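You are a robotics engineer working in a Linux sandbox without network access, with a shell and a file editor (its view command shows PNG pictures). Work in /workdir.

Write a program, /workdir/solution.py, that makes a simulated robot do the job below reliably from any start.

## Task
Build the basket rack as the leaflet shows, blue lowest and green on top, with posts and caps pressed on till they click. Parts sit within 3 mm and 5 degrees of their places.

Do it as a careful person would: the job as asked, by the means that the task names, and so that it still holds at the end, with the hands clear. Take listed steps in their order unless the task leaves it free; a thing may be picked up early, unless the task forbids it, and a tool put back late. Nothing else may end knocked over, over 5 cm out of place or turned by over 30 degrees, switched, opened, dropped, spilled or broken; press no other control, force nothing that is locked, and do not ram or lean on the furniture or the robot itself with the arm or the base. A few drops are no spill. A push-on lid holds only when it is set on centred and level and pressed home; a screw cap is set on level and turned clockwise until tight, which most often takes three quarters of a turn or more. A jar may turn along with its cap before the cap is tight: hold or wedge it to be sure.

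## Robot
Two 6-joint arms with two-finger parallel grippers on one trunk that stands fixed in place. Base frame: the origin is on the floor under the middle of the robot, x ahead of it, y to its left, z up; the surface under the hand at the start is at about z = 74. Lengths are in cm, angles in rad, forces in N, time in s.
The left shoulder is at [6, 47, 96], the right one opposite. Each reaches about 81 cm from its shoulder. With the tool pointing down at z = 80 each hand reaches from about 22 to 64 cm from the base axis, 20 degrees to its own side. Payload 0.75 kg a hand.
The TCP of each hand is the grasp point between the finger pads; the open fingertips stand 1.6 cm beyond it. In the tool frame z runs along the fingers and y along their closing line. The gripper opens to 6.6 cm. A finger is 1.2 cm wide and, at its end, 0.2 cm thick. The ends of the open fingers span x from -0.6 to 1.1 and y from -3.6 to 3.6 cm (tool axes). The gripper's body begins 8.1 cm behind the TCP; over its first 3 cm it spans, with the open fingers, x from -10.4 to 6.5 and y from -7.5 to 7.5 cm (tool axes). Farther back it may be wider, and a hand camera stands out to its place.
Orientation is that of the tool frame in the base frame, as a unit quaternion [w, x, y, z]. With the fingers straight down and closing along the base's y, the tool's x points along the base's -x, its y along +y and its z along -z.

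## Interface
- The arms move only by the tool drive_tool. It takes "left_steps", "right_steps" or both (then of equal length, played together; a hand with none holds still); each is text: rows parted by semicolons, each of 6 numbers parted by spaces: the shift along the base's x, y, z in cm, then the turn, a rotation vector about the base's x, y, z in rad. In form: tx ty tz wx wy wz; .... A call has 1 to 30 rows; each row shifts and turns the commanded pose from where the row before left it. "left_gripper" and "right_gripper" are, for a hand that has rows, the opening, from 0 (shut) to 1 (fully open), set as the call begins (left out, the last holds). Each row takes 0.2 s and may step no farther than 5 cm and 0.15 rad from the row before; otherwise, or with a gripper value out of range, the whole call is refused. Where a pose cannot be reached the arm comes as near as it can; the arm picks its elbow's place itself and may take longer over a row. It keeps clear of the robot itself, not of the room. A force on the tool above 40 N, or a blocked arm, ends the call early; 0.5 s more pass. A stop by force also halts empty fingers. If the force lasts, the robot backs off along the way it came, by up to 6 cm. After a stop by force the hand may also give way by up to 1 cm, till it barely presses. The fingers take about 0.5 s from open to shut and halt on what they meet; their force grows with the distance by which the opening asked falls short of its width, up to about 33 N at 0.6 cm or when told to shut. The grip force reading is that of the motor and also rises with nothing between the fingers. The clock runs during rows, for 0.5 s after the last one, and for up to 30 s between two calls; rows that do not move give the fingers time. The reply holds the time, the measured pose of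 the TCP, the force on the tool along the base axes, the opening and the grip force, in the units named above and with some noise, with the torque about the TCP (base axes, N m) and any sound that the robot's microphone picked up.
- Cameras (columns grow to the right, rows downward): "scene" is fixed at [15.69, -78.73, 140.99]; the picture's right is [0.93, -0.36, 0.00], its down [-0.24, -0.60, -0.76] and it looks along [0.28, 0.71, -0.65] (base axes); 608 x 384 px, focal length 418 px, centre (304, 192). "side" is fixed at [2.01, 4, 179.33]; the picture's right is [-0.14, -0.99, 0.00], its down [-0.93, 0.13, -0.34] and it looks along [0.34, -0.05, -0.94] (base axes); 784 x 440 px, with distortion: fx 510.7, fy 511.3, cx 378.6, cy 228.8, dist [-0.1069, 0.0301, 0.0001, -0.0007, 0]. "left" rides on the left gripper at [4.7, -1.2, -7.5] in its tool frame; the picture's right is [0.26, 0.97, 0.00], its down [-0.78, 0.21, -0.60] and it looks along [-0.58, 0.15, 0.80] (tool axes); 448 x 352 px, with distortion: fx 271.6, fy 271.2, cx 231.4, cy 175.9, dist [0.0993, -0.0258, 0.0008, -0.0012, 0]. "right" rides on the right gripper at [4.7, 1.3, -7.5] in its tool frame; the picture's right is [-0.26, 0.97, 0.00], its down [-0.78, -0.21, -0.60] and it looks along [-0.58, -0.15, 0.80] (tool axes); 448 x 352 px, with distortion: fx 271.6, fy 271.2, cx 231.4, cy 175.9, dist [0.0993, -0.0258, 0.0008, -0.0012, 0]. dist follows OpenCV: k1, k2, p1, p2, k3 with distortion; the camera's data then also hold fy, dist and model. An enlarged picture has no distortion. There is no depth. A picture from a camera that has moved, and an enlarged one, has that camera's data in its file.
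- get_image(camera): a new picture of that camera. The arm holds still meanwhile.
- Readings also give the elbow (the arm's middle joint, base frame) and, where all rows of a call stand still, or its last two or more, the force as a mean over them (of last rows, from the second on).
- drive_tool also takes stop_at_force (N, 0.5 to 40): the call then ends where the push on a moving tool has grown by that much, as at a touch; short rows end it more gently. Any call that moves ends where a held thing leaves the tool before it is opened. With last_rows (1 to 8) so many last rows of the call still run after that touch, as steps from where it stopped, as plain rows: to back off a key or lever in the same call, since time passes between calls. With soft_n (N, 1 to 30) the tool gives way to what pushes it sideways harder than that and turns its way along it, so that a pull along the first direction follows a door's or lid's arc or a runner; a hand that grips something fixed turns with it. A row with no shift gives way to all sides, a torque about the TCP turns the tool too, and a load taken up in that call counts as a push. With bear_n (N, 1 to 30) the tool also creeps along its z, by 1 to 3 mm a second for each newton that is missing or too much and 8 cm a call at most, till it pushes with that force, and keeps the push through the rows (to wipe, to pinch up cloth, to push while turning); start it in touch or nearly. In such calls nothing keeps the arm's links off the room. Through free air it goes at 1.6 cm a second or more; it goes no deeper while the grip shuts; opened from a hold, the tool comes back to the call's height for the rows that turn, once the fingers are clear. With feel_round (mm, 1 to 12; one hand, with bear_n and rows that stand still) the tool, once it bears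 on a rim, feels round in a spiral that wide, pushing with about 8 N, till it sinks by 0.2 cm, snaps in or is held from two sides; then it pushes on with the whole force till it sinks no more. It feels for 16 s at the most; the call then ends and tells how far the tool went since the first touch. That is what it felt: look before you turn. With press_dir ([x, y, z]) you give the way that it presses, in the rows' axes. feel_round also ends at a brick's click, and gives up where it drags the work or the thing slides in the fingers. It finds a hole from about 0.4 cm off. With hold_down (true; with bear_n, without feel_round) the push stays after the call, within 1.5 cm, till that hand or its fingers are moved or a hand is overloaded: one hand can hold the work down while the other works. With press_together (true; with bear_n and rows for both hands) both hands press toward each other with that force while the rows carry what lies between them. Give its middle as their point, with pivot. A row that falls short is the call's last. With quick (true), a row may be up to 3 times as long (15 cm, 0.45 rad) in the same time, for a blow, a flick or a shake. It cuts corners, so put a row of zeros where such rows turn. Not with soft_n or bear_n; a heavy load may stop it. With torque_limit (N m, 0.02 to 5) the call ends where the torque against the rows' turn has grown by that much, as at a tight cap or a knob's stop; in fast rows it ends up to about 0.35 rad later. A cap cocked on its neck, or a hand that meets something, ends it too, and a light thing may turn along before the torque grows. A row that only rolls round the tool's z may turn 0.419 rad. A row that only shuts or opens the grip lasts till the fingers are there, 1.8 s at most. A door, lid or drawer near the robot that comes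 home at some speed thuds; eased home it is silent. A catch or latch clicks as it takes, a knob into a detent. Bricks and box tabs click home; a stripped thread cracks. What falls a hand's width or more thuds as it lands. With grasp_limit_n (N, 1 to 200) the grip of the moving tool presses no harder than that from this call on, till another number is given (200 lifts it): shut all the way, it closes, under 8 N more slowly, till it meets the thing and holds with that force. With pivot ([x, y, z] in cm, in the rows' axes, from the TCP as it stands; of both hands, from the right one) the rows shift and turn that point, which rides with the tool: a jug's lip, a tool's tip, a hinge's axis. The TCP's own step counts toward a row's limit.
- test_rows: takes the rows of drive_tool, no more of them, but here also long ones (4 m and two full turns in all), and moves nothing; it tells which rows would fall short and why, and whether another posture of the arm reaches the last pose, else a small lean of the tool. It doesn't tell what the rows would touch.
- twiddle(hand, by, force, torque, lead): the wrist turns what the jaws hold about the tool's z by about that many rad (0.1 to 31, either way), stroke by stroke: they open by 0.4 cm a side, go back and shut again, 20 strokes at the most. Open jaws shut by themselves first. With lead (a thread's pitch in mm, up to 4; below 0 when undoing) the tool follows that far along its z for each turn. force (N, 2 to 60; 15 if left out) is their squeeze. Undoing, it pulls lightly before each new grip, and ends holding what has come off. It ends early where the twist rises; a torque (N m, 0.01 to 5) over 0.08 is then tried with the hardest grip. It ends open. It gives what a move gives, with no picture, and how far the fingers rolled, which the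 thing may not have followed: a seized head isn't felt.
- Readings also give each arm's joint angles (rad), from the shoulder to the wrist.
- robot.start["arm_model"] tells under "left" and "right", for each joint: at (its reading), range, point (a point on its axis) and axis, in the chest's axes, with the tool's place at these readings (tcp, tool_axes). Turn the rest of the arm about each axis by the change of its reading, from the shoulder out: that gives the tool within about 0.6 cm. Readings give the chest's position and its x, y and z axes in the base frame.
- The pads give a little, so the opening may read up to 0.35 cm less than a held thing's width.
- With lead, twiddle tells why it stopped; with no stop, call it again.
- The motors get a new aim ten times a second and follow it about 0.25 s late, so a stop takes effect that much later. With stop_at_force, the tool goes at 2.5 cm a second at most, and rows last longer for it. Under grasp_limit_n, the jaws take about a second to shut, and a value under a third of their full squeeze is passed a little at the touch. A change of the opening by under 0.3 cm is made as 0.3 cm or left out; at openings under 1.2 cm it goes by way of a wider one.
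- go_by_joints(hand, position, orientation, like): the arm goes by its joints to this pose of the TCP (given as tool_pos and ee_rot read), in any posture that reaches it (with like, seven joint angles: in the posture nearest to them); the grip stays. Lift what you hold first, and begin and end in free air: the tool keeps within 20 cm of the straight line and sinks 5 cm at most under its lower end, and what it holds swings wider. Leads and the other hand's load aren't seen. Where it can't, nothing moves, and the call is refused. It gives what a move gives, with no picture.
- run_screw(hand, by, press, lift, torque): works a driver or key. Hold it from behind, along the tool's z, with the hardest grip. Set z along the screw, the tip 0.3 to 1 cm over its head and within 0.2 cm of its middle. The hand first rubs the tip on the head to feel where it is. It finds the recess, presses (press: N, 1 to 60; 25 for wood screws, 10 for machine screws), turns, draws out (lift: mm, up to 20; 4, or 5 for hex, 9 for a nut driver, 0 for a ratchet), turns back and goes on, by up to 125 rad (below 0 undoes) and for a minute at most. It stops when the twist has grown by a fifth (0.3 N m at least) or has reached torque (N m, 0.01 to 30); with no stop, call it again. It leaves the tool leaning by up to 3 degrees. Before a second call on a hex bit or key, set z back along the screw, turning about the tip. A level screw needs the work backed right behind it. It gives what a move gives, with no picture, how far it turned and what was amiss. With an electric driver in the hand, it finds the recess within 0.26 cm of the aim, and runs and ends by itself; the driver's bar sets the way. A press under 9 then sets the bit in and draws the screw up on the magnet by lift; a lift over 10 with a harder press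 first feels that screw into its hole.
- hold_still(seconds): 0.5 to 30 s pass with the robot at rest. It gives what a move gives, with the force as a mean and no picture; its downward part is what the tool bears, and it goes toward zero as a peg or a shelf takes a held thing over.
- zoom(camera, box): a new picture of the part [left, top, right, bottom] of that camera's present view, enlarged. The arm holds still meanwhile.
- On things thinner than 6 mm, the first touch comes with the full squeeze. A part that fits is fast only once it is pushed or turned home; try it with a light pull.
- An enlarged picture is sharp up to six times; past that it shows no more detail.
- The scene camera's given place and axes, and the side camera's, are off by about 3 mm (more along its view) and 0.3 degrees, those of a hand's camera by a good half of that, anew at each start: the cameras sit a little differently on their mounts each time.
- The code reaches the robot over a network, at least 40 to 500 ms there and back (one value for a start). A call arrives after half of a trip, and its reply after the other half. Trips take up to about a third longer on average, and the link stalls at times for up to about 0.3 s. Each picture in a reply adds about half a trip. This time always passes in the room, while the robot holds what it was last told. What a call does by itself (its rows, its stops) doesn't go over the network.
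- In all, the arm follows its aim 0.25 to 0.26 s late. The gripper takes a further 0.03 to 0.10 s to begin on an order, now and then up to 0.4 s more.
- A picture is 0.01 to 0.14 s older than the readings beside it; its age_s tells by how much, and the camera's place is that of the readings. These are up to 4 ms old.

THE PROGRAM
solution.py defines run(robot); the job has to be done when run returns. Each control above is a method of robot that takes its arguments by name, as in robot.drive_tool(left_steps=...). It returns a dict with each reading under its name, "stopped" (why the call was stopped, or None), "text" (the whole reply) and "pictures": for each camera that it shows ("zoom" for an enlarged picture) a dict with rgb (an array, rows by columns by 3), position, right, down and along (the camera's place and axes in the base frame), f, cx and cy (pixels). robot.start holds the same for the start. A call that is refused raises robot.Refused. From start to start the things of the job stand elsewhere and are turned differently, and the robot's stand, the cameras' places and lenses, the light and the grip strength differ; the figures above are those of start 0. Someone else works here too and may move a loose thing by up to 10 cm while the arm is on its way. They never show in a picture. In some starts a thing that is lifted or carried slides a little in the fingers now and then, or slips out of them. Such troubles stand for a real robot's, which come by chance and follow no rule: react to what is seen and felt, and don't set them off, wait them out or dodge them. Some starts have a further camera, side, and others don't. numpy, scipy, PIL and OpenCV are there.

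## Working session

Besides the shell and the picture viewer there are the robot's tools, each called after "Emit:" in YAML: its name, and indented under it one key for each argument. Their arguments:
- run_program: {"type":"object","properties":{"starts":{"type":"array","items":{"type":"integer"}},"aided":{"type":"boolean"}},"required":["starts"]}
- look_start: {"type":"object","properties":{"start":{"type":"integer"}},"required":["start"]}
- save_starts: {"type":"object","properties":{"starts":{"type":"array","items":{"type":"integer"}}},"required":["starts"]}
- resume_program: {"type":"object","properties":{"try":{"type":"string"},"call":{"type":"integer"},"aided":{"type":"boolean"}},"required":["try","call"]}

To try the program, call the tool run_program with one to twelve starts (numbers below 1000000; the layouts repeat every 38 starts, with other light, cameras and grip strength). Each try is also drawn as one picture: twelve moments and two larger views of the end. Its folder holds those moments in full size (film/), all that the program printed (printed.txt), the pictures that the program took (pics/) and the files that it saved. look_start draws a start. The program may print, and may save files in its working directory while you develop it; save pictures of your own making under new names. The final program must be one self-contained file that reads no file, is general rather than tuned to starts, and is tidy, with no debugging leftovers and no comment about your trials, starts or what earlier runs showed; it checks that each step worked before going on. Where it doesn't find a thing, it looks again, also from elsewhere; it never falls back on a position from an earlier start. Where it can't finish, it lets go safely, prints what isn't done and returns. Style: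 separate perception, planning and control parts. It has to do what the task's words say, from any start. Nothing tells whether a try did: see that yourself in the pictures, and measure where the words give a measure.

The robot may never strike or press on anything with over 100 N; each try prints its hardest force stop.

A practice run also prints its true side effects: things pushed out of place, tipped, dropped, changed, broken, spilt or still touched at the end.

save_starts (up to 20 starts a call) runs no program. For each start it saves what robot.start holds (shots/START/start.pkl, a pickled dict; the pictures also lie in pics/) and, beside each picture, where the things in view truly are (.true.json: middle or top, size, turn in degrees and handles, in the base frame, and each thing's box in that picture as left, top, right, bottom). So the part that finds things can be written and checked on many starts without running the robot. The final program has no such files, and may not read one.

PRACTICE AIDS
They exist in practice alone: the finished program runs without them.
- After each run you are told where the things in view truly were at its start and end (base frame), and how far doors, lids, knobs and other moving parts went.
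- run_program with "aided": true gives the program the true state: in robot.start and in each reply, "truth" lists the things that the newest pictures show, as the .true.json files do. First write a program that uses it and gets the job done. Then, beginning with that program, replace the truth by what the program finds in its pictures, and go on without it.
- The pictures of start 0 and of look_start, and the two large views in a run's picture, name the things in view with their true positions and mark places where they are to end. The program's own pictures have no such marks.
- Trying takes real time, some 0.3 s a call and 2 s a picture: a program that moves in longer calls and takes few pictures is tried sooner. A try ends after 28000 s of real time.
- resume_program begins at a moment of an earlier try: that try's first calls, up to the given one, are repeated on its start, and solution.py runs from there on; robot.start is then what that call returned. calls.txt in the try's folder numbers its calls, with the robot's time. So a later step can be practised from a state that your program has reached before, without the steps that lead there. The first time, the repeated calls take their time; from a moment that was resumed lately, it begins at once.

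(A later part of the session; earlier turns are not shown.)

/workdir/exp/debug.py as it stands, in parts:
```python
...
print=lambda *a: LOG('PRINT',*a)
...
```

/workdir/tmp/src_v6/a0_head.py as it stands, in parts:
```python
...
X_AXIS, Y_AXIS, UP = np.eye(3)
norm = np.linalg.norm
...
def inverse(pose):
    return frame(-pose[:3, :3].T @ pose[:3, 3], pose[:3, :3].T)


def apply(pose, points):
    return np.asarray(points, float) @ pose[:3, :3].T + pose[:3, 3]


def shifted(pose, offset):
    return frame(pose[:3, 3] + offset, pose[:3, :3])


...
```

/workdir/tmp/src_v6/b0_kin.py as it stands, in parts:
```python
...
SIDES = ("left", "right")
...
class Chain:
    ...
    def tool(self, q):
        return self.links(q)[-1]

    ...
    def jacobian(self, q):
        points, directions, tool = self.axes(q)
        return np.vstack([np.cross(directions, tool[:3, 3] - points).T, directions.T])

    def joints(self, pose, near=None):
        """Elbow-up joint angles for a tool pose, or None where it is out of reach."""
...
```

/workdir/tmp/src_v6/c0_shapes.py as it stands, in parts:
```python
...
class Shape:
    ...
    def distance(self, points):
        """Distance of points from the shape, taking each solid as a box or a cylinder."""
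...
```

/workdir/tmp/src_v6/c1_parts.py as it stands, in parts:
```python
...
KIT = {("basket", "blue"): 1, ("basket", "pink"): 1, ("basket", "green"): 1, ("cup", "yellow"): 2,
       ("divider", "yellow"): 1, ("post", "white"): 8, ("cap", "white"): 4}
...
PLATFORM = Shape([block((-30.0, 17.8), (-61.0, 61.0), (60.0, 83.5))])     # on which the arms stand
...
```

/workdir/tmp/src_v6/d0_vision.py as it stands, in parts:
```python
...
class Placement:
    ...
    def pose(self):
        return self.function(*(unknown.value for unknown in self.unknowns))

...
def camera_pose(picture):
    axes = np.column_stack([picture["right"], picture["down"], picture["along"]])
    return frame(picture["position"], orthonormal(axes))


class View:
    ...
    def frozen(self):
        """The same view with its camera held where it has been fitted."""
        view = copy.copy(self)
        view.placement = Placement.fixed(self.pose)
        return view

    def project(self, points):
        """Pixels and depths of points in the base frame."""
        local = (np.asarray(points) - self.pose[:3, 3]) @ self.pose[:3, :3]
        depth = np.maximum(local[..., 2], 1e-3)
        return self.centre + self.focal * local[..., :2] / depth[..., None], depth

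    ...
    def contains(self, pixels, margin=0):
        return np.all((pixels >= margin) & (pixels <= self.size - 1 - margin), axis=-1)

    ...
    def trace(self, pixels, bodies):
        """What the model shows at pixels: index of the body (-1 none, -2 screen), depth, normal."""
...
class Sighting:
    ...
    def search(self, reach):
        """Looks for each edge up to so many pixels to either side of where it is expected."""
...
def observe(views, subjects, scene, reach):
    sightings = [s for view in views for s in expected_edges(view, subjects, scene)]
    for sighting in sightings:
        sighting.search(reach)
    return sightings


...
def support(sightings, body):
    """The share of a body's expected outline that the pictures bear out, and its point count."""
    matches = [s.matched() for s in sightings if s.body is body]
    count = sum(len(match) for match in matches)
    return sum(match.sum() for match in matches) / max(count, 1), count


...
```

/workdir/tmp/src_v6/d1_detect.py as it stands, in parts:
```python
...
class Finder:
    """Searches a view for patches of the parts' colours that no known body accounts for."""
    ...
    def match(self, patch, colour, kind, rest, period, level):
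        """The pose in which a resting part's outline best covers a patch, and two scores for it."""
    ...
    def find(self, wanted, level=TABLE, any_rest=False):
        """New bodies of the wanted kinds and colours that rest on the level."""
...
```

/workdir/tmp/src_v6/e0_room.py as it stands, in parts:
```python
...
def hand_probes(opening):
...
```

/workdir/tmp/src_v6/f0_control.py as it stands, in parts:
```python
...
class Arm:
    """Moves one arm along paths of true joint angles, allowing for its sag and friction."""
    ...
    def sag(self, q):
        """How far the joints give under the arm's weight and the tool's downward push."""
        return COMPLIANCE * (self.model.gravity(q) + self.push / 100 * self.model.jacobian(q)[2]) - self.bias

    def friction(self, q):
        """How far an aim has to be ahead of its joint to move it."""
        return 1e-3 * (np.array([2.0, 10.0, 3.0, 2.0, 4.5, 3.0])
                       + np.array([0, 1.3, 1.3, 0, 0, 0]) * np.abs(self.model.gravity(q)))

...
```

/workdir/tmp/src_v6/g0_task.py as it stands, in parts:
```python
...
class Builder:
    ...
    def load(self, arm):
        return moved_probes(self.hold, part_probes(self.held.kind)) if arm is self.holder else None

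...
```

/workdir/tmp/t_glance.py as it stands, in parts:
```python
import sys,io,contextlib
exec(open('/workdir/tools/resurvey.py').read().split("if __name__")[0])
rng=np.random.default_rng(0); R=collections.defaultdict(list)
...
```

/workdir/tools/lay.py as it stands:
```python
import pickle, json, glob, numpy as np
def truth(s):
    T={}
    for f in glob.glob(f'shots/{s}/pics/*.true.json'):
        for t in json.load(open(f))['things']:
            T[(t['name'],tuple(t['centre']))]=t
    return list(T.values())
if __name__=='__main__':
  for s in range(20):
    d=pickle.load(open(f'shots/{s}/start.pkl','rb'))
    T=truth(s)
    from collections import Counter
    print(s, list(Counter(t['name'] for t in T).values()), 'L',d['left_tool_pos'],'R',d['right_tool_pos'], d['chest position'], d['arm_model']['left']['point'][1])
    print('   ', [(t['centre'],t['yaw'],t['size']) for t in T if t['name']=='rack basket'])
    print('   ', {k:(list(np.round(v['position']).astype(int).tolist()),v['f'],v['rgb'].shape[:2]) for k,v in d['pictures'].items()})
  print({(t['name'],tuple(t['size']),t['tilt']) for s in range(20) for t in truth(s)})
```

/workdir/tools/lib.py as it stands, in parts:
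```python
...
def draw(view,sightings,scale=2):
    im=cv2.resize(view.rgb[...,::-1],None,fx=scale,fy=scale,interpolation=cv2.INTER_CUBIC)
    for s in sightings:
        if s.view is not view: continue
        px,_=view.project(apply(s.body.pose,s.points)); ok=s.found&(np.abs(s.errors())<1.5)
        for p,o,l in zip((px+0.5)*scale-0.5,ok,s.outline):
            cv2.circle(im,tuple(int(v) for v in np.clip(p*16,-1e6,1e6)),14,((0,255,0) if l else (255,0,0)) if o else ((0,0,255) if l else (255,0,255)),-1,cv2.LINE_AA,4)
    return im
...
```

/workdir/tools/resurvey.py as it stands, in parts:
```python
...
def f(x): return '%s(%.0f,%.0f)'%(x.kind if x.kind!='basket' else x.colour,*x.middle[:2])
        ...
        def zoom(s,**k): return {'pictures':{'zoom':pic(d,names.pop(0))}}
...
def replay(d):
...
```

View /workdir/tmp/a.png

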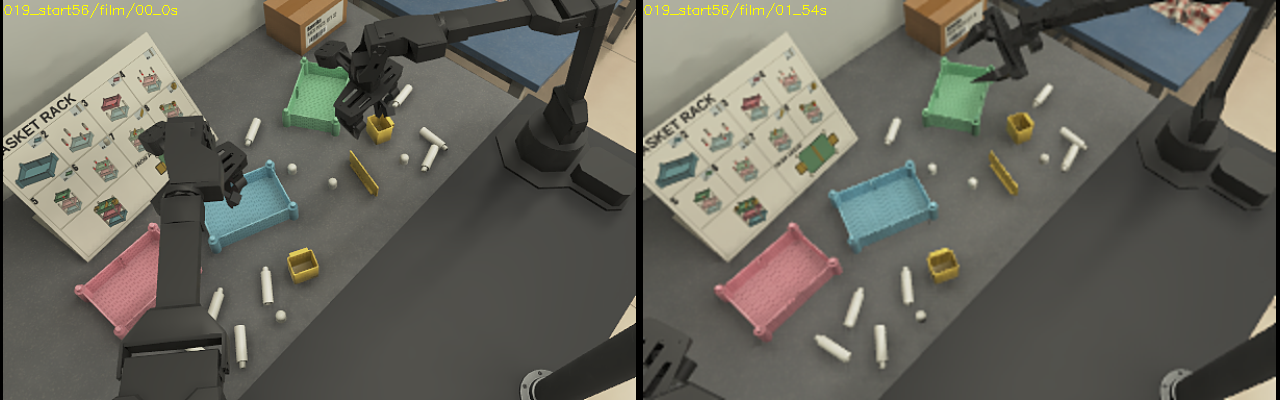

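```bash
cd /workdir; cat tools/lib.py | head -40; python tools/resurvey.py -v runs/019_start56; ls -d runs/*start18 runs/*start56; cat src/d0_vision.py
```

```text
import sys, glob, pickle, time
sys.path[:0]=['/workdir/tools']
for _f in sorted(glob.glob('/workdir/src/*.py')): exec(compile(open(_f).read(),_f,'exec'))
from mont import mont
np.set_printoptions(precision=3, suppress=True, linewidth=170)
def true_bodies(T):
    B=[]; cols=['blue','pink','green']
    for t in T:
        kind=t['name'].split()[-1]
        col=cols.pop(0) if kind=='basket' else 'white' if kind in('post','cap') else 'yellow'
        P=turn_z(np.radians(t['yaw']))
        c=np.array(t['centre'],float)
        if kind=='post': c[2]=75.05; P=frame(c)@P@turn_y(np.pi/2)@frame((0,0,-4.1))
        else: c[2]=74; P=frame(c)@P
        B.append(Body(kind,col,P))
    return B
def draw(view,sightings,scale=2):
    im=cv2.resize(view.rgb[...,::-1],None,fx=scale,fy=scale,interpolation=cv2.INTER_CUBIC)
    for s in sightings:
        if s.view is not view: continue
        px,_=view.project(apply(s.body.pose,s.points)); ok=s.found&(np.abs(s.errors())<1.5)
        for p,o,l in zip((px+0.5)*scale-0.5,ok,s.outline):
            cv2.circle(im,tuple(int(v) for v in np.clip(p*16,-1e6,1e6)),14,((0,255,0) if l else (255,0,0)) if o else ((0,0,255) if l else (255,0,255)),-1,cv2.LINE_AA,4)
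    return im
def undist(p):
    p=dict(p)
    if 'dist' in p:
        K=np.array([[p['f'],0,p['cx']-.5],[0,p['fy'],p['cy']-.5],[0,0,1]]); K2=K.copy(); K2[1,1]=K[0,0]
        p['rgb']=cv2.undistort(p['rgb'],K,np.array(p['dist'],float),None,K2)
    return p
    scene 0 ['blue(49,7)', 'pink(52,34)', 'green(59,-30)', 'cup(29,8)', 'cup(40,-32)', 'divider(35,-19)', 'post(27,-36)', 'post(33,35)', 'post(26,29)', 'post(36,27)', 'post(32,16)', 'post(64,-10)', 'post(44,-46)', 'cap(25,19)', 'cap(39,-12)', 'cap(49,-9)', 'cap(30,-29)', 'cap(32,-39)']
    side 0 []
    left 0 []
    left 0 []
    left 0 []
    left 0 []
    left 0 []
    left 0 []
    left 0 []
    left 0 []
    right 0 []
    right 0 []
    right 0 ['cap(26,-31)']
    right 0 []
    right 0 []
    right 0 []
    right 0 []
    right 0 []
019_start56 6.1s 16 turned [] postponed 0 dropped ['post(27,-36)', 'cap(32,-40)', 'cap(26,-32)'] not found ['post(29,-39)', 'post(26,-34)'] [('post', 'white')] maxerr 0.17
runs/015_start18
runs/017_start18
runs/019_start56


# =============================================================================
# Perception: pictures, edges and pose fitting
# =============================================================================

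# Hue of each colour as an angle in the plane of log colour ratios, its spread and its least saturation.
HUES = {"pink": (-0.35, 0.48, 0.14), "yellow": (0.95, 0.28, 0.42),
        "green": (2.45, 0.48, 0.13), "blue": (-2.85, 0.48, 0.17)}
GREYS = {"white": (0.17, 60), "grey": (0.21, 42)}      # greatest saturation and least brightness
EDGE_SPACING = 5.0      # px between the points at which an edge is measured


class Unknown:
    """Numbers to be fitted, with a Gaussian belief about them."""

    def __init__(self, spread):
        self.value = np.zeros(len(spread))
        self.expected = self.value.copy()
        self.information = np.diag(1 / np.square(np.asarray(spread, float)))
        self.covariance = np.diag(np.square(spread))


class Placement:
    """A pose that is a function of unknowns."""

    def __init__(self, function, *unknowns):
        self.function, self.unknowns = function, unknowns

    @classmethod
    def fixed(cls, pose):
        return cls(lambda: pose)

    @classmethod
    def near(cls, pose, spread, pivot=None):
        """Free to shift along and turn about the axes of a pivot frame, by so much each."""
        pivot = frame(pose[:3, 3]) if pivot is None else pivot
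        rest, free = inverse(pivot) @ pose, np.flatnonzero(spread)

        def function(values):
            step = np.zeros(6)
            step[free] = values
            return pivot @ frame(step[:3], rotation(step[3:])) @ rest
        return cls(function, Unknown(np.asarray(spread, float)[free]))

    def then(self, other):
        """The placement of something that is placed in this one's frame."""
        count = len(self.unknowns)
        return Placement(lambda *v: self.function(*v[:count]) @ other.function(*v[count:]),
                         *self.unknowns, *other.unknowns)

    def pose(self):
        return self.function(*(unknown.value for unknown in self.unknowns))

    def motions(self):
        """For each unknown, the twists about the base's origin that its numbers cause."""
        values = [unknown.value for unknown in self.unknowns]
        back, result = inverse(self.function(*values)), []
        for k, value in enumerate(values):
            change = np.array([self.function(*values[:k], value + step, *values[k + 1:]) @ back
                               for step in 1e-6 * np.eye(len(value))]) * 1e6
            result.append((self.unknowns[k], change[:, (0, 1, 2, 2, 0, 1), (3, 3, 3, 1, 2, 0)].T))
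        return result

    def uncertainty(self):
        """Standard deviations of the position and of the orientation, each along its worst axis."""
        to_origin = np.eye(6)
        to_origin[:3, 3:] = np.cross(np.eye(3), self.pose()[:3, 3]).T
        covariance = sum((to_origin @ twists @ unknown.covariance @ twists.T @ to_origin.T
                          for unknown, twists in self.motions()), np.zeros((6, 6)))
        return tuple(math.sqrt(np.linalg.eigvalsh(covariance[k:k + 3, k:k + 3])[-1]) for k in (0, 3))


class Body:
    """A thing with a shape, a colour and a pose in the base frame."""

    def __init__(self, kind, colour, pose):
        self.kind, self.colour, self.shape = kind, colour, SHAPES[kind]
        self.raised = False     # off the table, white can be darker than what is behind it
        self.set_pose(pose)

    def set_pose(self, pose):
        self.pose, self.placement = pose, Placement.fixed(pose)

    @property
    def middle(self):
        return apply(self.pose, self.shape.middle)


def chroma(rgb, cast=(0.0, 0.0)):
    """Two log colour ratios that don't change with brightness."""
    log = np.log(rgb + 6.0)
    red, green, blue = log[..., 0], log[..., 1], log[..., 2]
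    return red - 0.5 * (green + blue) - cast[0], 0.866 * (green - blue) - cast[1]


def has_colour(rgb, colour, cast):
    """Which pixels have that colour."""
    a, b = chroma(rgb, cast)
    if colour in GREYS:
        saturation, brightness = GREYS[colour]
        return (a * a + b * b < saturation ** 2) & (rgb[..., 1] > brightness)
    hue, spread, saturation = HUES[colour]
    if colour == "yellow":      # it pales where it is overexposed
        saturation = saturation * np.where(rgb[..., 0] > 240, 0.7, 1)
    along, across = a * math.cos(hue) + b * math.sin(hue), b * math.cos(hue) - a * math.sin(hue)
    return (along > saturation) & (np.abs(across) < spread * along) & (rgb.sum(-1) > 100)


def camera_pose(picture):
    axes = np.column_stack([picture["right"], picture["down"], picture["along"]])
    return frame(picture["position"], orthonormal(axes))


class View:
    """An undistorted picture with its camera's placement and what blocks its sight."""

    def __init__(self, picture, placement=None, cast=None):
        self.rgb = np.ascontiguousarray(picture["rgb"], np.uint8)
        self.focal, self.centre = float(picture["f"]), np.array([picture["cx"], picture["cy"]]) - 0.5
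        self.size = np.array(self.rgb.shape[1::-1])
        self.placement = placement or Placement.fixed(camera_pose(picture))
        self.pose = self.placement.pose()
        self.cast = table_level(self)[1] if cast is None else cast
        self.name = None
        self.screens = []       # (shape, pose in the camera's frame)

    def frozen(self):
        """The same view with its camera held where it has been fitted."""
        view = copy.copy(self)
        view.placement = Placement.fixed(self.pose)
        return view

    def project(self, points):
        """Pixels and depths of points in the base frame."""
        local = (np.asarray(points) - self.pose[:3, 3]) @ self.pose[:3, :3]
        depth = np.maximum(local[..., 2], 1e-3)
        return self.centre + self.focal * local[..., :2] / depth[..., None], depth

    def rays(self, pixels):
        """Directions in the base frame, of unit depth, through pixels."""
        flat = (np.asarray(pixels) - self.centre) / self.focal
        return flat @ self.pose[:3, :2].T + self.pose[:3, 2]

    def on_level(self, pixels, height):
        rays = self.rays(pixels)
        return self.pose[:3, 3] + rays * ((height - self.pose[2, 3]) / np.minimum(rays[..., 2:], -1e-3))

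    def contains(self, pixels, margin=0):
        return np.all((pixels >= margin) & (pixels <= self.size - 1 - margin), axis=-1)

    def may_show(self, body):
        local = apply(inverse(self.pose), body.middle)
        low, high = -self.centre / self.focal, (self.size - self.centre) / self.focal
        outside = np.r_[(low * local[2] - local[:2]) / np.hypot(low, 1),
                        (local[:2] - high * local[2]) / np.hypot(high, 1)]
        return outside.max() < body.shape.radius

    def sample(self, pixels):
        pixels = np.asarray(pixels, np.float32)
        grid = pixels.reshape(len(pixels), -1, 2)
        colours = cv2.remap(self.rgb, grid, None, cv2.INTER_LINEAR, borderMode=cv2.BORDER_REPLICATE)
        return colours.reshape(pixels.shape[:-1] + (3,)).astype(np.float32)

    def trace(self, pixels, bodies):
        """What the model shows at pixels: index of the body (-1 none, -2 screen), depth, normal."""
        rays, eye = self.rays(pixels), self.pose[:3, 3]
        directions = unit(rays)
        owner, depth = np.full(len(rays), -1), np.full(len(rays), 1e4)
        normal = np.zeros((len(rays), 3))
        solids = [(k, body.shape, body.pose) for k, body in enumerate(bodies)]
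        solids += [(-2, shape, self.pose @ pose) for shape, pose in self.screens]
        for k, shape, pose in solids:
            toward, axes = apply(pose, shape.middle) - eye, pose[:3, :3]
            close = np.flatnonzero(toward @ toward - (directions @ toward) ** 2 < shape.radius ** 2)
            if len(close):
                reach, facing = shape.cast((eye - pose[:3, 3]) @ axes, rays[close] @ axes)
                won = reach < depth[close]
                close = close[won]
                owner[close], depth[close], normal[close] = k, reach[won], facing[won] @ axes.T
        return owner, depth, normal


class Sighting:
    """The edges of one body that should show in one view, and where they were found."""

    def __init__(self, view, body, points, tangents, outline):
        self.view, self.body = view, body
        self.points, self.tangents, self.outline = points, tangents, outline
        self.across = self.targets = self.found = None

    def search(self, reach):
        """Looks for each edge up to so many pixels to either side of where it is expected."""
        view, colour = self.view, self.body.colour
        pixels, along, self.across, _ = edge_pixels(view, self.body.pose, self.points, self.tangents)
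        steps = np.arange(-reach - 3, reach + 4)
        line = pixels[:, None] + steps[:, None] * self.across[:, None]
        profile = view.sample(line[:, None] + np.array([-1.3, 0, 1.3])[:, None, None]
                              * along[:, None, None]).mean(1)
        contrast = norm(profile[:, 2:] - profile[:, :-2], axis=-1)
        before, strength, after = contrast[:, 1:-3], contrast[:, 2:-2], contrast[:, 3:-1]
        shaded = colour == "white" and self.body.raised
        own = has_colour(profile, "grey" if shaded else colour, view.cast)
        inside, outside = own[:, :-6], own[:, 6:]
        if colour == "white":
            lighter = np.log((profile[:, :-6] + 1) / (profile[:, 6:] + 1))
            border = inside & (~outside | (norm(lighter, axis=-1) > 0.11 if shaded else lighter.mean(-1) > 0.18))
        else:
            border = (inside | own[:, 1:-5]) & ~outside
        valid = np.where(self.outline[:, None], border, inside & outside & (reach <= 3))
        valid &= (strength >= before) & (strength > after) & (strength > 9)
        valid &= view.contains(line[:, 3:-3], 3)
        score = valid * np.sqrt(strength) * np.exp(-0.5 * (steps[3:-3] / reach) ** 2)
        pick = np.arange(len(pixels)), score.argmax(1)
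        curve = np.maximum(2 * strength[pick] - before[pick] - after[pick], 1e-3)
        offset = pick[1] - reach + 0.5 * (after[pick] - before[pick]) / curve
        self.found = valid[pick]
        self.targets = pixels + np.where(self.found, offset, 0)[:, None] * self.across

    def errors(self):
        pixels, _ = self.view.project(apply(self.body.pose, self.points))
        return ((self.targets - pixels) * self.across).sum(1)

    def equations(self, tolerance):
        """Robust normal equations for a twist of the body against the camera."""
        view = self.view
        points = apply(self.body.pose, self.points)
        pixels, depth = view.project(points)
        errors = ((self.targets - pixels) * self.across).sum(1)
        local = np.column_stack([self.across * view.focal,
                                 -(self.across * (pixels - view.centre)).sum(1)]) / depth[:, None]
        slope = local @ view.pose[:3, :3].T
        rows = np.hstack([slope, np.cross(points, slope)])
        noise = 0.8 ** 2 + (0.025 * view.focal / depth) ** 2
        weight = self.found * np.where(self.outline, 1.0, 0.4) / noise
        weight = weight / (1 + (errors / tolerance) ** 2) ** 2
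        return rows.T @ (rows * weight[:, None]), rows.T @ (weight * errors)

    def matched(self, tolerance=1.5):
        """For each point of the outline, whether the picture has its edge there."""
        return (self.found & (np.abs(self.errors()) < tolerance))[self.outline]


def edge_pixels(view, pose, points, tangents):
    """Pixels of a body's edge points, the directions along and across the edge, and depths."""
    pixels, depth = view.project(apply(pose, points))
    along = unit(view.project(apply(pose, points + 0.01 * tangents))[0] - pixels)
    return pixels, along, along[:, ::-1] * (1, -1), depth


def expected_edges(view, subjects, scene):
    """Sightings of the subjects' edges that nothing in the scene hides from the view."""
    scene = [body for body in dict.fromkeys([*subjects, *scene]) if view.may_show(body)]
    candidates, probes = [], []
    for k, body in enumerate(scene):
        if body not in subjects:
            continue
        eye = apply(inverse(body.pose), view.pose[:3, 3])
        spacing = EDGE_SPACING * max(norm(eye - body.shape.middle), 6.0) / view.focal
        points, tangents = body.shape.contour(eye, max(spacing, 0.012 * body.shape.radius))
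        pixels, _, across, depth = edge_pixels(view, body.pose, points, tangents)
        keep = view.contains(pixels, 4) & (depth > 1.5)
        if keep.any():
            candidates.append((k, body, points[keep], tangents[keep], depth[keep]))
            probes += [pixels[keep] + side * across[keep] for side in (-0.3, 0.3, -3.0, 3.0)]
    if not candidates:
        return []
    traced, start, sightings = view.trace(np.vstack(probes), scene), 0, []
    for k, body, points, tangents, depth in candidates:
        owner, reach, normal = (item[start:start + 4 * len(points)].reshape(4, len(points), *item.shape[1:])
                                for item in traced)
        start += 4 * len(points)
        slack = 0.05 + 1.5 * np.sqrt(0.6 * depth / view.focal)
        visible = (((owner[:2] == k) & (np.abs(reach[:2] - depth) < slack)).any(0)
                   & (reach[:2] > depth - slack).all(0)
                   & ~((owner != k) & (reach < depth - slack)).any(0))
        alike = np.array([other.colour == body.colour for other in scene] + [False, False])[owner]
        outline = (alike[0] & ~alike[1] & ~alike[3]) | (alike[1] & ~alike[0] & ~alike[2])
        crease = alike.all(0) & ((normal[0] * normal[1]).sum(1) < 0.6)
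        keep = visible & (outline | crease)
        if keep.sum() >= 4:
            tangents = np.where(alike[0, :, None], tangents, -tangents)
            sightings.append(Sighting(view, body, points[keep], tangents[keep], outline[keep]))
    return sightings


def observe(views, subjects, scene, reach):
    sightings = [s for view in views for s in expected_edges(view, subjects, scene)]
    for sighting in sightings:
        sighting.search(reach)
    return sightings


def solve(sightings, tolerances):
    """Fits the unknowns in the placements of the sightings' views and bodies to the found edges."""
    items = list(dict.fromkeys(item for s in sightings for item in (s.view, s.body)))
    unknowns = list(dict.fromkeys(u for item in items for u in item.placement.unknowns))
    if not unknowns:
        return
    ends = np.cumsum([0] + [len(unknown.value) for unknown in unknowns])
    slots = {u: np.arange(start, end) for u, start, end in zip(unknowns, ends, ends[1:])}
    motions = {item: np.zeros((6, ends[-1])) for item in items}
    for item in items:
        item.pose = item.placement.pose()
        for unknown, twists in item.placement.motions():
            motions[item][:, slots[unknown]] += twists
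    for tolerance in tolerances:
        matrix, vector = np.zeros((ends[-1], ends[-1])), np.zeros(ends[-1])
        for unknown, slot in slots.items():
            matrix[np.ix_(slot, slot)] = unknown.information
            vector[slot] = unknown.information @ (unknown.expected - unknown.value)
        for sighting in sightings:
            motion = motions[sighting.body] - motions[sighting.view]
            used = np.flatnonzero(motion.any(0))
            square, pull = sighting.equations(tolerance)
            matrix[np.ix_(used, used)] += motion[:, used].T @ square @ motion[:, used]
            vector[used] += motion[:, used].T @ pull
        covariance = np.linalg.inv(matrix)
        step = covariance @ vector
        for unknown, slot in slots.items():
            unknown.value = unknown.value + step[slot]
            unknown.covariance = covariance[np.ix_(slot, slot)]
        for item in items:
            item.pose = item.placement.pose()


def adjust(views, subjects, scene=(), reaches=(10, 5, 3, 2)):
    """Finds the subjects' edges and fits to them, again and again with a shrinking reach."""
    for item in (*views, *subjects):
        item.pose = item.placement.pose()
    for reach in reaches:
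        sightings = observe(views, subjects, scene, reach)
        solve(sightings, (1.2 * reach, 0.7 * reach, 0.5 * reach))
    return sightings


def support(sightings, body):
    """The share of a body's expected outline that the pictures bear out, and its point count."""
    matches = [s.matched() for s in sightings if s.body is body]
    count = sum(len(match) for match in matches)
    return sum(match.sum() for match in matches) / max(count, 1), count


def table_level(view):
    """Brightness of the bare table in a view, with its colour cast."""
    rgb = view.rgb[::6, ::6].astype(np.float32)
    rows, columns = np.mgrid[:view.size[1]:6, :view.size[0]:6]
    spots = view.on_level(np.stack([columns, rows], -1), TABLE)
    a, b = chroma(rgb)
    bare = (np.hypot(a, b) < 0.2) & (rgb[..., 1] > 55)
    on_top = bare & inside_work_area(spots)
    bare = on_top if on_top.sum() > 50 else bare
    if not bare.any():
        return 100.0, (0.0, 0.0)
    return np.median(rgb[bare].mean(1)), (np.median(a[bare]), np.median(b[bare]))


def colour_masks(view):
    """For each of the parts' colours, the pixels that have it."""
    rgb = cv2.GaussianBlur(view.rgb, (3, 3), 0.7).astype(np.float32)
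    masks = {colour: has_colour(rgb, colour, view.cast) for colour in (*HUES, "white")}
    masks["white"] &= rgb.mean(-1) > 1.33 * table_level(view)[0]
    return masks


def best_aim(view, bodies, span):
    """The turn of the camera, up to span about each axis, that lays the bodies on their colours."""
    screens, view.screens = view.screens, []
    grid = np.mgrid[-40:view.size[0] + 40:6, -40:view.size[1] + 40:6].reshape(2, -1).T
    owner = view.trace(grid, bodies)[0]
    view.screens = screens
    masks = colour_masks(view)
    dark = view.rgb.max(-1) < 60
    votes = np.array([cv2.GaussianBlur(np.where(mask, 1, np.where(dark, 0.1, -0.6)).astype(np.float32),
                                       (0, 0), 2) for mask in masks.values()])
    votes[:, (0, -1)] = votes[:, :, (0, -1)] = 0.1
    layer = np.array([list(masks).index(bodies[k].colour) for k in owner[owner >= 0]], int)
    weight = 1 / np.sqrt(np.bincount(layer, minlength=1)[layer] + 10.0)
    rays = view.rays(grid[owner >= 0]) @ view.pose[:3, :3]
    best = np.zeros(3)
    for size, count in ((span, 11), (span / 5, 7)):
        steps = np.linspace(-size, size, count)
        turns = best + np.array(list(itertools.product(steps, steps, steps[1::2])))
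        turned = rays @ np.array([rotation(turn) for turn in turns])
        pixels = np.clip(view.centre + view.focal * turned[..., :2] / turned[..., 2:] + 0.5,
                         0, view.size - 1).astype(int)
        best = turns[np.argmax(votes[layer, pixels[..., 1], pixels[..., 0]] @ weight
                               - norm(turns, axis=1))]
    return view.pose[:3, :3] @ best
```

```bash
cd /workdir; cat > tmp/t56.py <<'E'
import sys; sys.argv=['x']; __name__='x'
exec(open('/workdir/tools/resurvey.py').read())
S,T=replay('runs/019_start56')
miss=[b for b in T if min(norm(b.middle-o.middle) for o in S.bodies)>1]
print([(f(b),b.pose[:3,2]) for b in miss])
ims=[]
for k,v in enumerate(S.views):
    if not all(v.contains(v.project(b.middle)[0]) for b in miss): continue
    F=Finder(v,[b for b in S.bodies if b.kind!='cap']); mask=F.masks['white'].copy()
    found=F.find(KIT)
    ss=observe([v.frozen()],miss,S.bodies,2)
    print(k,v.name,[(f(b),np.round(b.pose[:2,2],1)) for b in found if b.kind=='post'],'true support',[np.round(support(ss,b),2) for b in miss])
    ss=observe([v.frozen()],found,S.bodies,2)
    im=draw(ss[0].view,ss,2) if ss else cv2.resize(v.rgb[...,::-1],None,fx=2,fy=2)
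    c=(2*v.project((miss[0].middle+miss[1].middle)/2)[0]).astype(int)
    M=np.float32([[1,0,150-c[0]],[0,1,150-c[1]]])
    ims.append(np.vstack([cv2.warpAffine(im,M,(300,300)),cv2.warpAffine(cv2.resize(np.dstack([mask*255]*3),None,fx=2,fy=2),M,(300,300))]))
cv2.imwrite('tmp/a.png',np.hstack(ims[:6]))
E
python tmp/t56.py
```

```text
019_start56 6.2s 16 turned [] postponed 0 dropped ['post(27,-36)', 'cap(32,-40)', 'cap(26,-32)'] not found ['post(29,-39)', 'post(26,-34)'] [('post', 'white')] maxerr 0.17
[('post(29,-39)', array([-0.087, -0.996,  0.   ])), ('post(26,-34)', array([0.961, 0.276, 0.   ]))]
0 scene [('post(27,-36)', array([ 0.2, -1. ]))] true support [array([ 0., 30.]), array([ 0., 32.])]
1 side [] true support [array([ 0., 23.]), array([0., 9.])]
5 left [('post(29,-39)', array([ 0.9, -0.3]))] true support [array([0., 7.]), array([ 0.15, 26.  ])]
11 right [('post(29,-39)', array([-1. ,  0.1]))] true support [array([ 0., 41.]), array([ 0.06, 16.  ])]
12 right [('post(26,-34)', array([-0.3,  1. ])), ('post(29,-39)', array([-1. ,  0.1]))] true support [array([ 0., 43.]), array([ 0., 45.])]
14 right [('post(26,-34)', array([-0.3,  1. ]))] true support [array([0., 8.]), array([ 0., 23.])]
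16 right [('post(26,-34)', array([-0.3,  1. ]))] true support [array([ 0.05, 21.  ]), array([ 0., 40.])]
```

View /workdir/tmp/a.png

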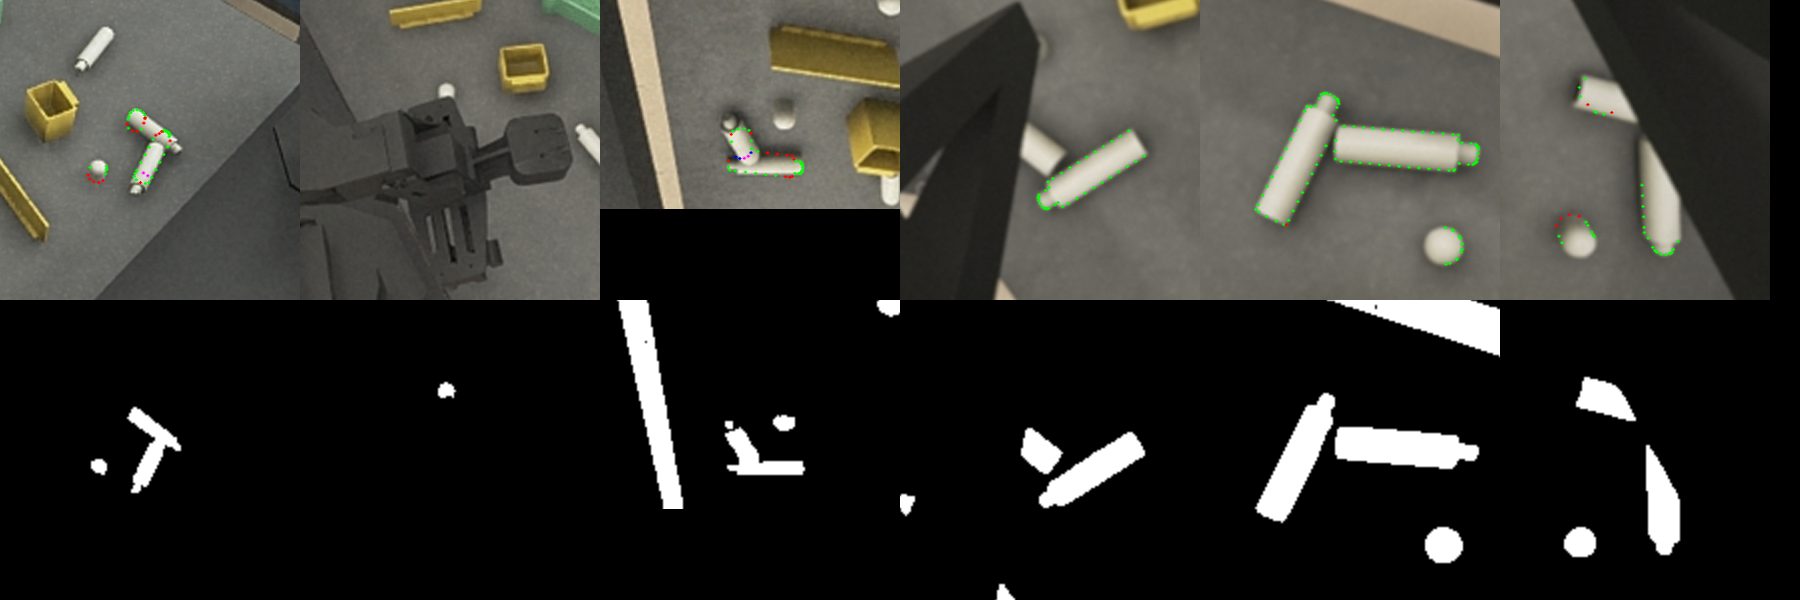

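```bash
cd /workdir; cat tools/ed.py; cat > tmp/t51.py <<'E'
import sys; sys.argv=['x']; __name__='x'
exec(open('/workdir/tools/resurvey.py').read())
import re
for d in ('runs/019_start51','runs/017_start40'):
    st=pickle.load(open(f'{d}/state.pkl','rb')); print(d,list(st)[:6],len(st))
    L=open(f'{d}/calls.txt').read().splitlines()
    for m in re.finditer(r'\[(\d+) [^\]]*\] *REPLY None \["right hand out of reach',open(f'{d}/trace.txt').read()):
        print(m.group(1), [l[:200] for l in L if l.split()[0].rstrip(':')==m.group(1)])
E
python tmp/t51.py; grep -B40 "out of reach" runs/017_start40/trace.txt | grep "seat_held\|F[1-9]\|out of" | cut -c1-200 | head -12; cat src/b0_kin.py src/b1_model.py
```

```text
def sub(p,*pairs):
    """pairs: (old,new) or ((from,upto),new)"""
    s=open(p).read()
    for a,b in pairs:
        if isinstance(a,tuple): i=s.index(a[0]); j=s.index(a[1],i) if a[1] else len(s); s=s[:i]+b+s[j:]
        else: assert a in s,(p,a); s=s.replace(a,b)
    open(p,'w').write(s)
runs/019_start51 ['start', 'states'] 2
653 ['653 1057.6 s drive_tool']
714 ['714 1159.8 s drive_tool']
716 ['716 1162.4 s drive_tool']
runs/017_start40 ['start', 'states'] 2
459 ['459 596.5 s drive_tool']
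460 ['460 597.4 s drive_tool']
461 ['461 598.4 s drive_tool']
462 ['462 599.3 s drive_tool']
519 ['519 676.6 s drive_tool']
[396 519s c20]    nudge [ 0.2  0.   0.1 -2.1 -6.   2.8] F16 [ 0.  3. 18.]
[437 567s c22] seat_held <0 0.3 p[24. 11. 95.] z[ 0.9  0.3 -0.2] q[ 1.6  0.8  1.2 -1.4  1.2 -1.2] o3.9000000000000004> [ 9.4  6.4 16. ]
[456 593s c22]    nudge [ 0.   0.3  0.7  2.4 -2.5  0.1] F10 [-0. -4. 11.]
[457 594s c22]    nudge [-0.1  0.8  1.   1.3 -8.2  3.2] F16 [-1.  1. 16.]
[458 596s c22]    nudge [ -0.3  -0.1   0.9  -1.2 -11.2  -1.1] F22 [ 1. -1. 18.]
[459 596s c22]   REPLY None ["right hand out of reach, approached as far as the arm can: row 1 (row 1: the arm would meet the robot's body; short by 1.1 cm and 0.017 rad)"]
[459 596s c23]    nudge [ -0.3  -0.2   0.9  -1.6 -11.6  -1.7] F25 [ 0. -2. 19.]
[460 597s c23]   REPLY None ["right hand out of reach, approached as far as the arm can: row 1 (row 1: the arm would meet the robot's body; short by 0.5 cm and 0.017 rad)"]
[460 597s c23]    nudge [ -0.3  -0.2   1.   -1.6 -11.6  -1.7] F28 [ 0. -1. 19.]
[461 598s c23]   REPLY None ["right hand out of reach, approached as far as the arm can: row 1 (row 1: the arm would meet the robot's body; short by 0.6 cm and 0.017 rad)"]
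[461 598s c23]    nudge [ -0.4  -0.2   1.   -1.6 -11.6  -1.7] F31 [ 2. -0. 20.]
[462 599s c23]   REPLY None ["right hand out of reach, approached as far as the arm can: row 1 (row 1: the arm would meet the robot's body; short by 0.5 cm and 0.017 rad)"]


# =============================================================================
# Model of the arms
# =============================================================================

SIDES = ("left", "right")
UPPER_ARM = (5.955, 0.0, 30.0)
FOREARM = 30.0
HAND_LENGTH = 19.97
FULL_OPENING = 6.6
JOINT_LOW = np.array([-3.05, -1.81, 0.04, -3.05, -1.83, -3.05])
JOINT_HIGH = np.array([3.05, 1.22, 3.10, 3.05, 2.19, 3.05])
POINTING_DOWN = turn_y(math.pi)


class Chain:
    """Kinematics of an arm: waist, shoulder, elbow, forearm roll, wrist bend, wrist roll."""

    def __init__(self, shoulder):
        self.shoulder = np.asarray(shoulder, float)

    def links(self, q):
        """Frames after each of the six joints, then the tool's."""
        waist = frame(self.shoulder) @ turn_z(q[0])
        upper = waist @ turn_y(q[1])
        fore = upper @ frame(UPPER_ARM) @ turn_y(q[2])
        rolled = fore @ frame((0, 0, FOREARM)) @ turn_z(q[3])
        wrist = rolled @ turn_y(q[4])
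        hand = wrist @ turn_z(q[5])
        return waist, upper, fore, rolled, wrist, hand, hand @ frame((0, 0, HAND_LENGTH))

    def tool(self, q):
        return self.links(q)[-1]

    def axes(self, q):
        """A point on each joint's axis, the axes' directions, and the tool's pose."""
        links = self.links(q)
        points = np.array([link[:3, 3] for link in links[:6]])
        directions = np.array([link[:3, k] for link, k in zip(links, (2, 1, 1, 2, 1, 2))])
        return points, directions, links[-1]

    def jacobian(self, q):
        points, directions, tool = self.axes(q)
        return np.vstack([np.cross(directions, tool[:3, 3] - points).T, directions.T])

    def joints(self, pose, near=None):
        """Elbow-up joint angles for a tool pose, or None where it is out of reach."""
        wrist = pose[:3, 3] - HAND_LENGTH * pose[:3, 2] - self.shoulder
        upper, kink = math.hypot(*UPPER_ARM), math.atan2(UPPER_ARM[0], UPPER_ARM[2])
        cosine = (wrist @ wrist - upper ** 2 - FOREARM ** 2) / (2 * upper * FOREARM)
        if abs(cosine) > 1:
            return None
        bend = math.acos(cosine)
        lean = (math.atan2(math.hypot(*wrist[:2]), wrist[2])
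                - math.atan2(FOREARM * math.sin(bend), upper + FOREARM * cosine))
        m = (turn_z(heading(wrist)) @ turn_y(lean + bend)).T @ pose
        q = np.array([heading(wrist), lean - kink, bend + kink, math.atan2(m[1, 2], m[0, 2]),
                      math.atan2(math.hypot(m[0, 2], m[1, 2]), m[2, 2]),
                      math.atan2(m[2, 1], -m[2, 0])])
        if near is None:
            return q
        options = (near + wrap(q - near), near + wrap(flipped_wrist(q) - near))
        return min(options, key=lambda option: np.abs(option - near).sum())


def flipped_wrist(q):
    """The other set of wrist angles that gives the same tool pose."""
    return np.array([q[0], q[1], q[2], wrap(q[3] + math.pi), -q[4], wrap(q[5] + math.pi)])


# Link number, mass in kg and centre of mass in the link's frame.
LINK_MASSES = ((1, 0.8, (2, 0, 22)), (2, 0.32, (0, 0, 10)), (3, 0.41, (0, 0, -5)),
               (4, 0.12, (0, 0, 4.5)), (5, 0.6, (-1.5, 0, 10)))


class ArmModel(Chain):
    """An arm's nominal chain, with a fitted account of how the real arm differs from it.

    Joint angles are "read" as the motors tell them or "true" as the links stand.
    """

    def __init__(self, side, start):
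        given = start["arm_model"][side]
        super().__init__(np.round(np.add(start["chest position"], given["point"][1]), 1))
        self.side = side
        self.signs = np.array([-1, 1, 1, -1, 1, -1] if side == "left" else [1] * 6)
        tool = self.tool(self.from_readings(given["at"]))
        self.mount = inverse(tool) @ camera_pose(start["pictures"][side])
        # Joint offsets, their give under torque, the base's shift and tilt, the camera's seat.
        self.errors = Unknown([0.02] * 3 + [0.05] * 3 + [1e-5, 4e-4, 1e-3, 4e-3, 3e-3, 8e-3]
                              + [0.6, 0.25, 0.12, 0.004, 0.008, 1e-5] + [0.14] * 3 + [0.003] * 3)

    def from_readings(self, angles):
        return np.asarray(angles, float)[[0, 1, 3, 4, 5, 6]] * self.signs

    def gravity(self, q):
        """Torque of the arm's weight about each joint, in N m."""
        links = self.links(q)
        points, directions, _ = self.axes(q)
        torque = np.zeros(6)
        for k, mass, centre in LINK_MASSES:
            lever = apply(links[k], centre) - points[:k + 1]
            torque[:k + 1] += 0.0981 * mass * (directions[:k + 1, 1] * lever[:, 0]
                                               - directions[:k + 1, 0] * lever[:, 1])
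        return torque

    def base(self, errors=None):
        """The motion that takes the nominal chain to where the real one stands."""
        errors = self.errors.value if errors is None else errors
        return nudged(frame(self.shoulder), errors[12:18]) @ frame(-self.shoulder)

    def offsets(self, q):
        """True less read joint angles."""
        return self.errors.value[:6] + self.errors.value[6:12] * self.gravity(q)

    def true_tool(self, true_q):
        return self.base() @ self.tool(true_q)

    def true_joints(self, pose, near=None):
        return self.joints(inverse(self.base()) @ pose, near)

    def true_mount(self, errors=None):
        errors = self.errors.value if errors is None else errors
        return nudged(self.mount, errors[18:])

    def camera_placement(self, read_q):
        torque = self.gravity(read_q)
        return Placement(lambda e: self.base(e) @ self.tool(read_q + e[:6] + e[6:12] * torque)
                         @ self.true_mount(e), self.errors)
```

```bash
cd /workdir; cat > tmp/t51.py <<'E'
import sys; sys.argv=['x']; __name__='x'
exec(open('/workdir/tools/resurvey.py').read())
import re
rows=[]
for d in sorted(glob.glob('runs/01[5-9]_start*')):
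    try: st=pickle.load(open(f'{d}/state.pkl','rb'))['start']
    except Exception: continue
    class R: start=st
    arms={h:Arm(R(),h) for h in SIDES}
    nums=sorted(int(os.path.basename(x).split('_')[0]) for x in glob.glob(f'{d}/pics/*zoom.json'))
    side=None; F=0; oor=None
    for l in open(f'{d}/trace.txt'):
        m=re.match(r'\[(\d+) [^\]]*\] *(.*)',l)
        if not m: continue
        n,t=int(m.group(1)),m.group(2)
        if t.startswith('pick T['): side=t.split()[2]; F=0; oor=None; done=False
        if t.startswith('seat_held'): desc=t[10:60]
        k=re.match(r'nudge .* F(\d+) ',t)
        if k: F=max(F,int(k.group(1)))
        bad='hand out of reach' in t
        if (t.startswith('press clicks') or bad) and F>5 and not done:
            done=True
            a=arms[side]
            for c in [c for c in nums if c<n][::-1][:4]:
                p=json.load(open(f'{d}/pics/{c:03d}_zoom.json')); tool=camera_pose(p)@inverse(a.model.mount)
                want=np.array([float(x) for x in re.search(r'p\[([^\]]*)\]',desc).group(1).split()])
                if norm(tool[:3,3]-want)<7: break
            else: continue
            q=a.model.joints(shifted(tool,-1.6*UP))
            def dist(F):
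                a.push=F; J=a.model.jacobian(q); lead=np.zeros(6); lead[1:3]=-np.sign(J[2,1:3])*a.friction(q)[1:3]
                T=a.model.tool(q-a.sag(q)+lead); return PLATFORM.distance(apply(T,hand_probes(2.0)[:,:3])).min(), T[2,3]-a.model.tool(q)[2,3]
            rows.append((dist(F+4*bad)[0],dist(32),PLATFORM.distance(apply(a.model.tool(q),hand_probes(2.0)[:,:3])).min(),F,bad,d[5:],desc))
rows.sort(key=lambda r:r[0])
print(len(rows))
for r in rows[:16]: print('%.1f at32 %.1f (sink %.1f) rest %.1f'%(r[0],*r[1],r[2]),*r[3:])
print(sum(r[1][0]<2.5 for r in rows),sum(r[1][0]<3.5 for r in rows), np.percentile([r[3] for r in rows],[5,50,95,100]))
E
python tmp/t51.py
```

```text
12
-1.0 at32 -2.9 (sink -5.2) rest 1.7 16 True 017_start40 <0 0.3 p[24. 11. 95.] z[ 0.8  0.5 -0.2] q[ 1.6  0.
-0.7 at32 -1.9 (sink -5.6) rest 1.7 18 True 019_start51 <0 1.1 p[30.  7. 95.] z[ 0.8  0.6 -0.2] q[ 1.4  0.
6.8 at32 5.0 (sink -2.7) rest 7.9 14 False 018_start42 <0 0.2 p[28.  8. 95.] z[ 0.5  0.5 -0.6] q[-1.4  0.
10.8 at32 10.0 (sink -3.8) rest 11.2 10 False 018_start44 <0 0.2 p[ 46. -10.  84.] z[ 0.7 -0.4 -0.6] q[ 1.  
11.4 at32 10.9 (sink -2.9) rest 11.7 10 False 019_start76 <0 0.3 p[31. -7. 84.] z[-0.7  0.4 -0.6] q[ 0.7  0.
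12.4 at32 10.6 (sink -3.9) rest 13.5 14 False 019_start50 <0 0.2 p[42. -9. 95.] z[ 0.7 -0.4 -0.6] q[ 1.1  0.
12.8 at32 10.9 (sink -3.6) rest 14.0 14 False 019_start56 <0 0.2 p[ 41. -10.  95.] z[-0.4  0.8 -0.5] q[0.5 0
16.7 at32 15.2 (sink -3.4) rest 17.6 14 False 019_start78 <0 0.3 p[37. 12. 95.] z[ 0.6  0.6 -0.5] q[-1.2  0.
20.4 at32 19.9 (sink -3.4) rest 21.5 22 False 018_start42 <0 0.3 p[ 41. -10.  94.] z[-0.5  0.9 -0. ] q[0.4 0
21.3 at32 20.6 (sink -4.1) rest 22.8 22 False 019_start78 <0 0.3 p[38. -7. 94.] z[-0.7  0.7 -0. ] q[0.5 0.9 
21.9 at32 21.3 (sink -3.5) rest 23.3 22 False 018_start40 <0 0.3 p[37. 12. 95.] z[ 0.6  0.6 -0.5] q[-1.2  0.
29.2 at32 28.2 (sink -5.4) rest 30.0 14 False 018_start17 <0 0.2 p[55.  7. 84.] z[ 0.1 -0.8 -0.6] q[-0.5  0.
2 2 [10. 14. 22. 22.]
```

```bash
cd /workdir; cat > tmp/t.py <<'E'
import re,glob,numpy as np
out=[]
for d in sorted(glob.glob('runs/01[4-9]_start*')):
    try: L=open(f'{d}/trace.txt').read().splitlines()
    except Exception: continue
    on=False
    for l in L:
        if 'seat_held <' in l: on=True
        if ' grip ' in l or 'SETBACK' in l: on=False
        m=re.match(r'\[(\d+) .*nudge \[([^\]]*)\] F0 \[([^\]]*)\]',l)
        if m and on:
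            e=np.array(m.group(2).split(),float); F=np.array(m.group(3).split(),float)
            out.append((np.linalg.norm(e[:3]),np.linalg.norm(F),d[5:],m.group(1),e[:3]))
out.sort(key=lambda r:-r[0]); print(len(out))
for r in out[:22]: print('%.1f %.0f'%r[:2],*r[2:])
E
python tmp/t.py
```

```text
9090
25.1 30 018_start39 772 [-0.3  8.  23.8]
24.6 30 019_start85 417 [ 9.9 -1.7 22.5]
22.7 35 019_start85 439 [ 8.  -2.9 21. ]
21.5 34 019_start85 433 [ 6.6 -5.1 19.8]
21.4 19 019_start85 432 [ 6.8 -3.6 20. ]
21.2 34 019_start85 445 [ 7.8 -3.2 19.4]
18.9 15 015_start6 824 [-0.4 -0.8 18.9]
17.0 30 018_start39 773 [-1.6  6.9 15.5]
16.5 19 015_start4 733 [-0.2 -0.6 16.5]
15.7 21 015_start5 896 [-0.4  0.8 15.7]
14.9 19 015_start5 897 [-0.   0.7 14.9]
13.9 16 015_start5 898 [-0.3 -0.  13.9]
13.6 17 015_start5 899 [-0.3 -0.3 13.6]
11.5 13 015_start9 822 [ 1.2  1.8 11.3]
10.6 14 015_start3 745 [5.8 2.4 8.5]
10.4 16 015_start3 746 [5.6 2.3 8.4]
10.3 27 018_start39 774 [-2.3  3.4  9.5]
10.2 16 015_start3 747 [5.5 2.3 8.3]
10.1 16 015_start3 748 [5.3 2.3 8.3]
10.0 14 015_start3 703 [4.9 2.4 8.4]
10.0 16 015_start3 1461 [2.  4.6 8.6]
9.9 14 015_start3 704 [4.8 2.3 8.4]
```

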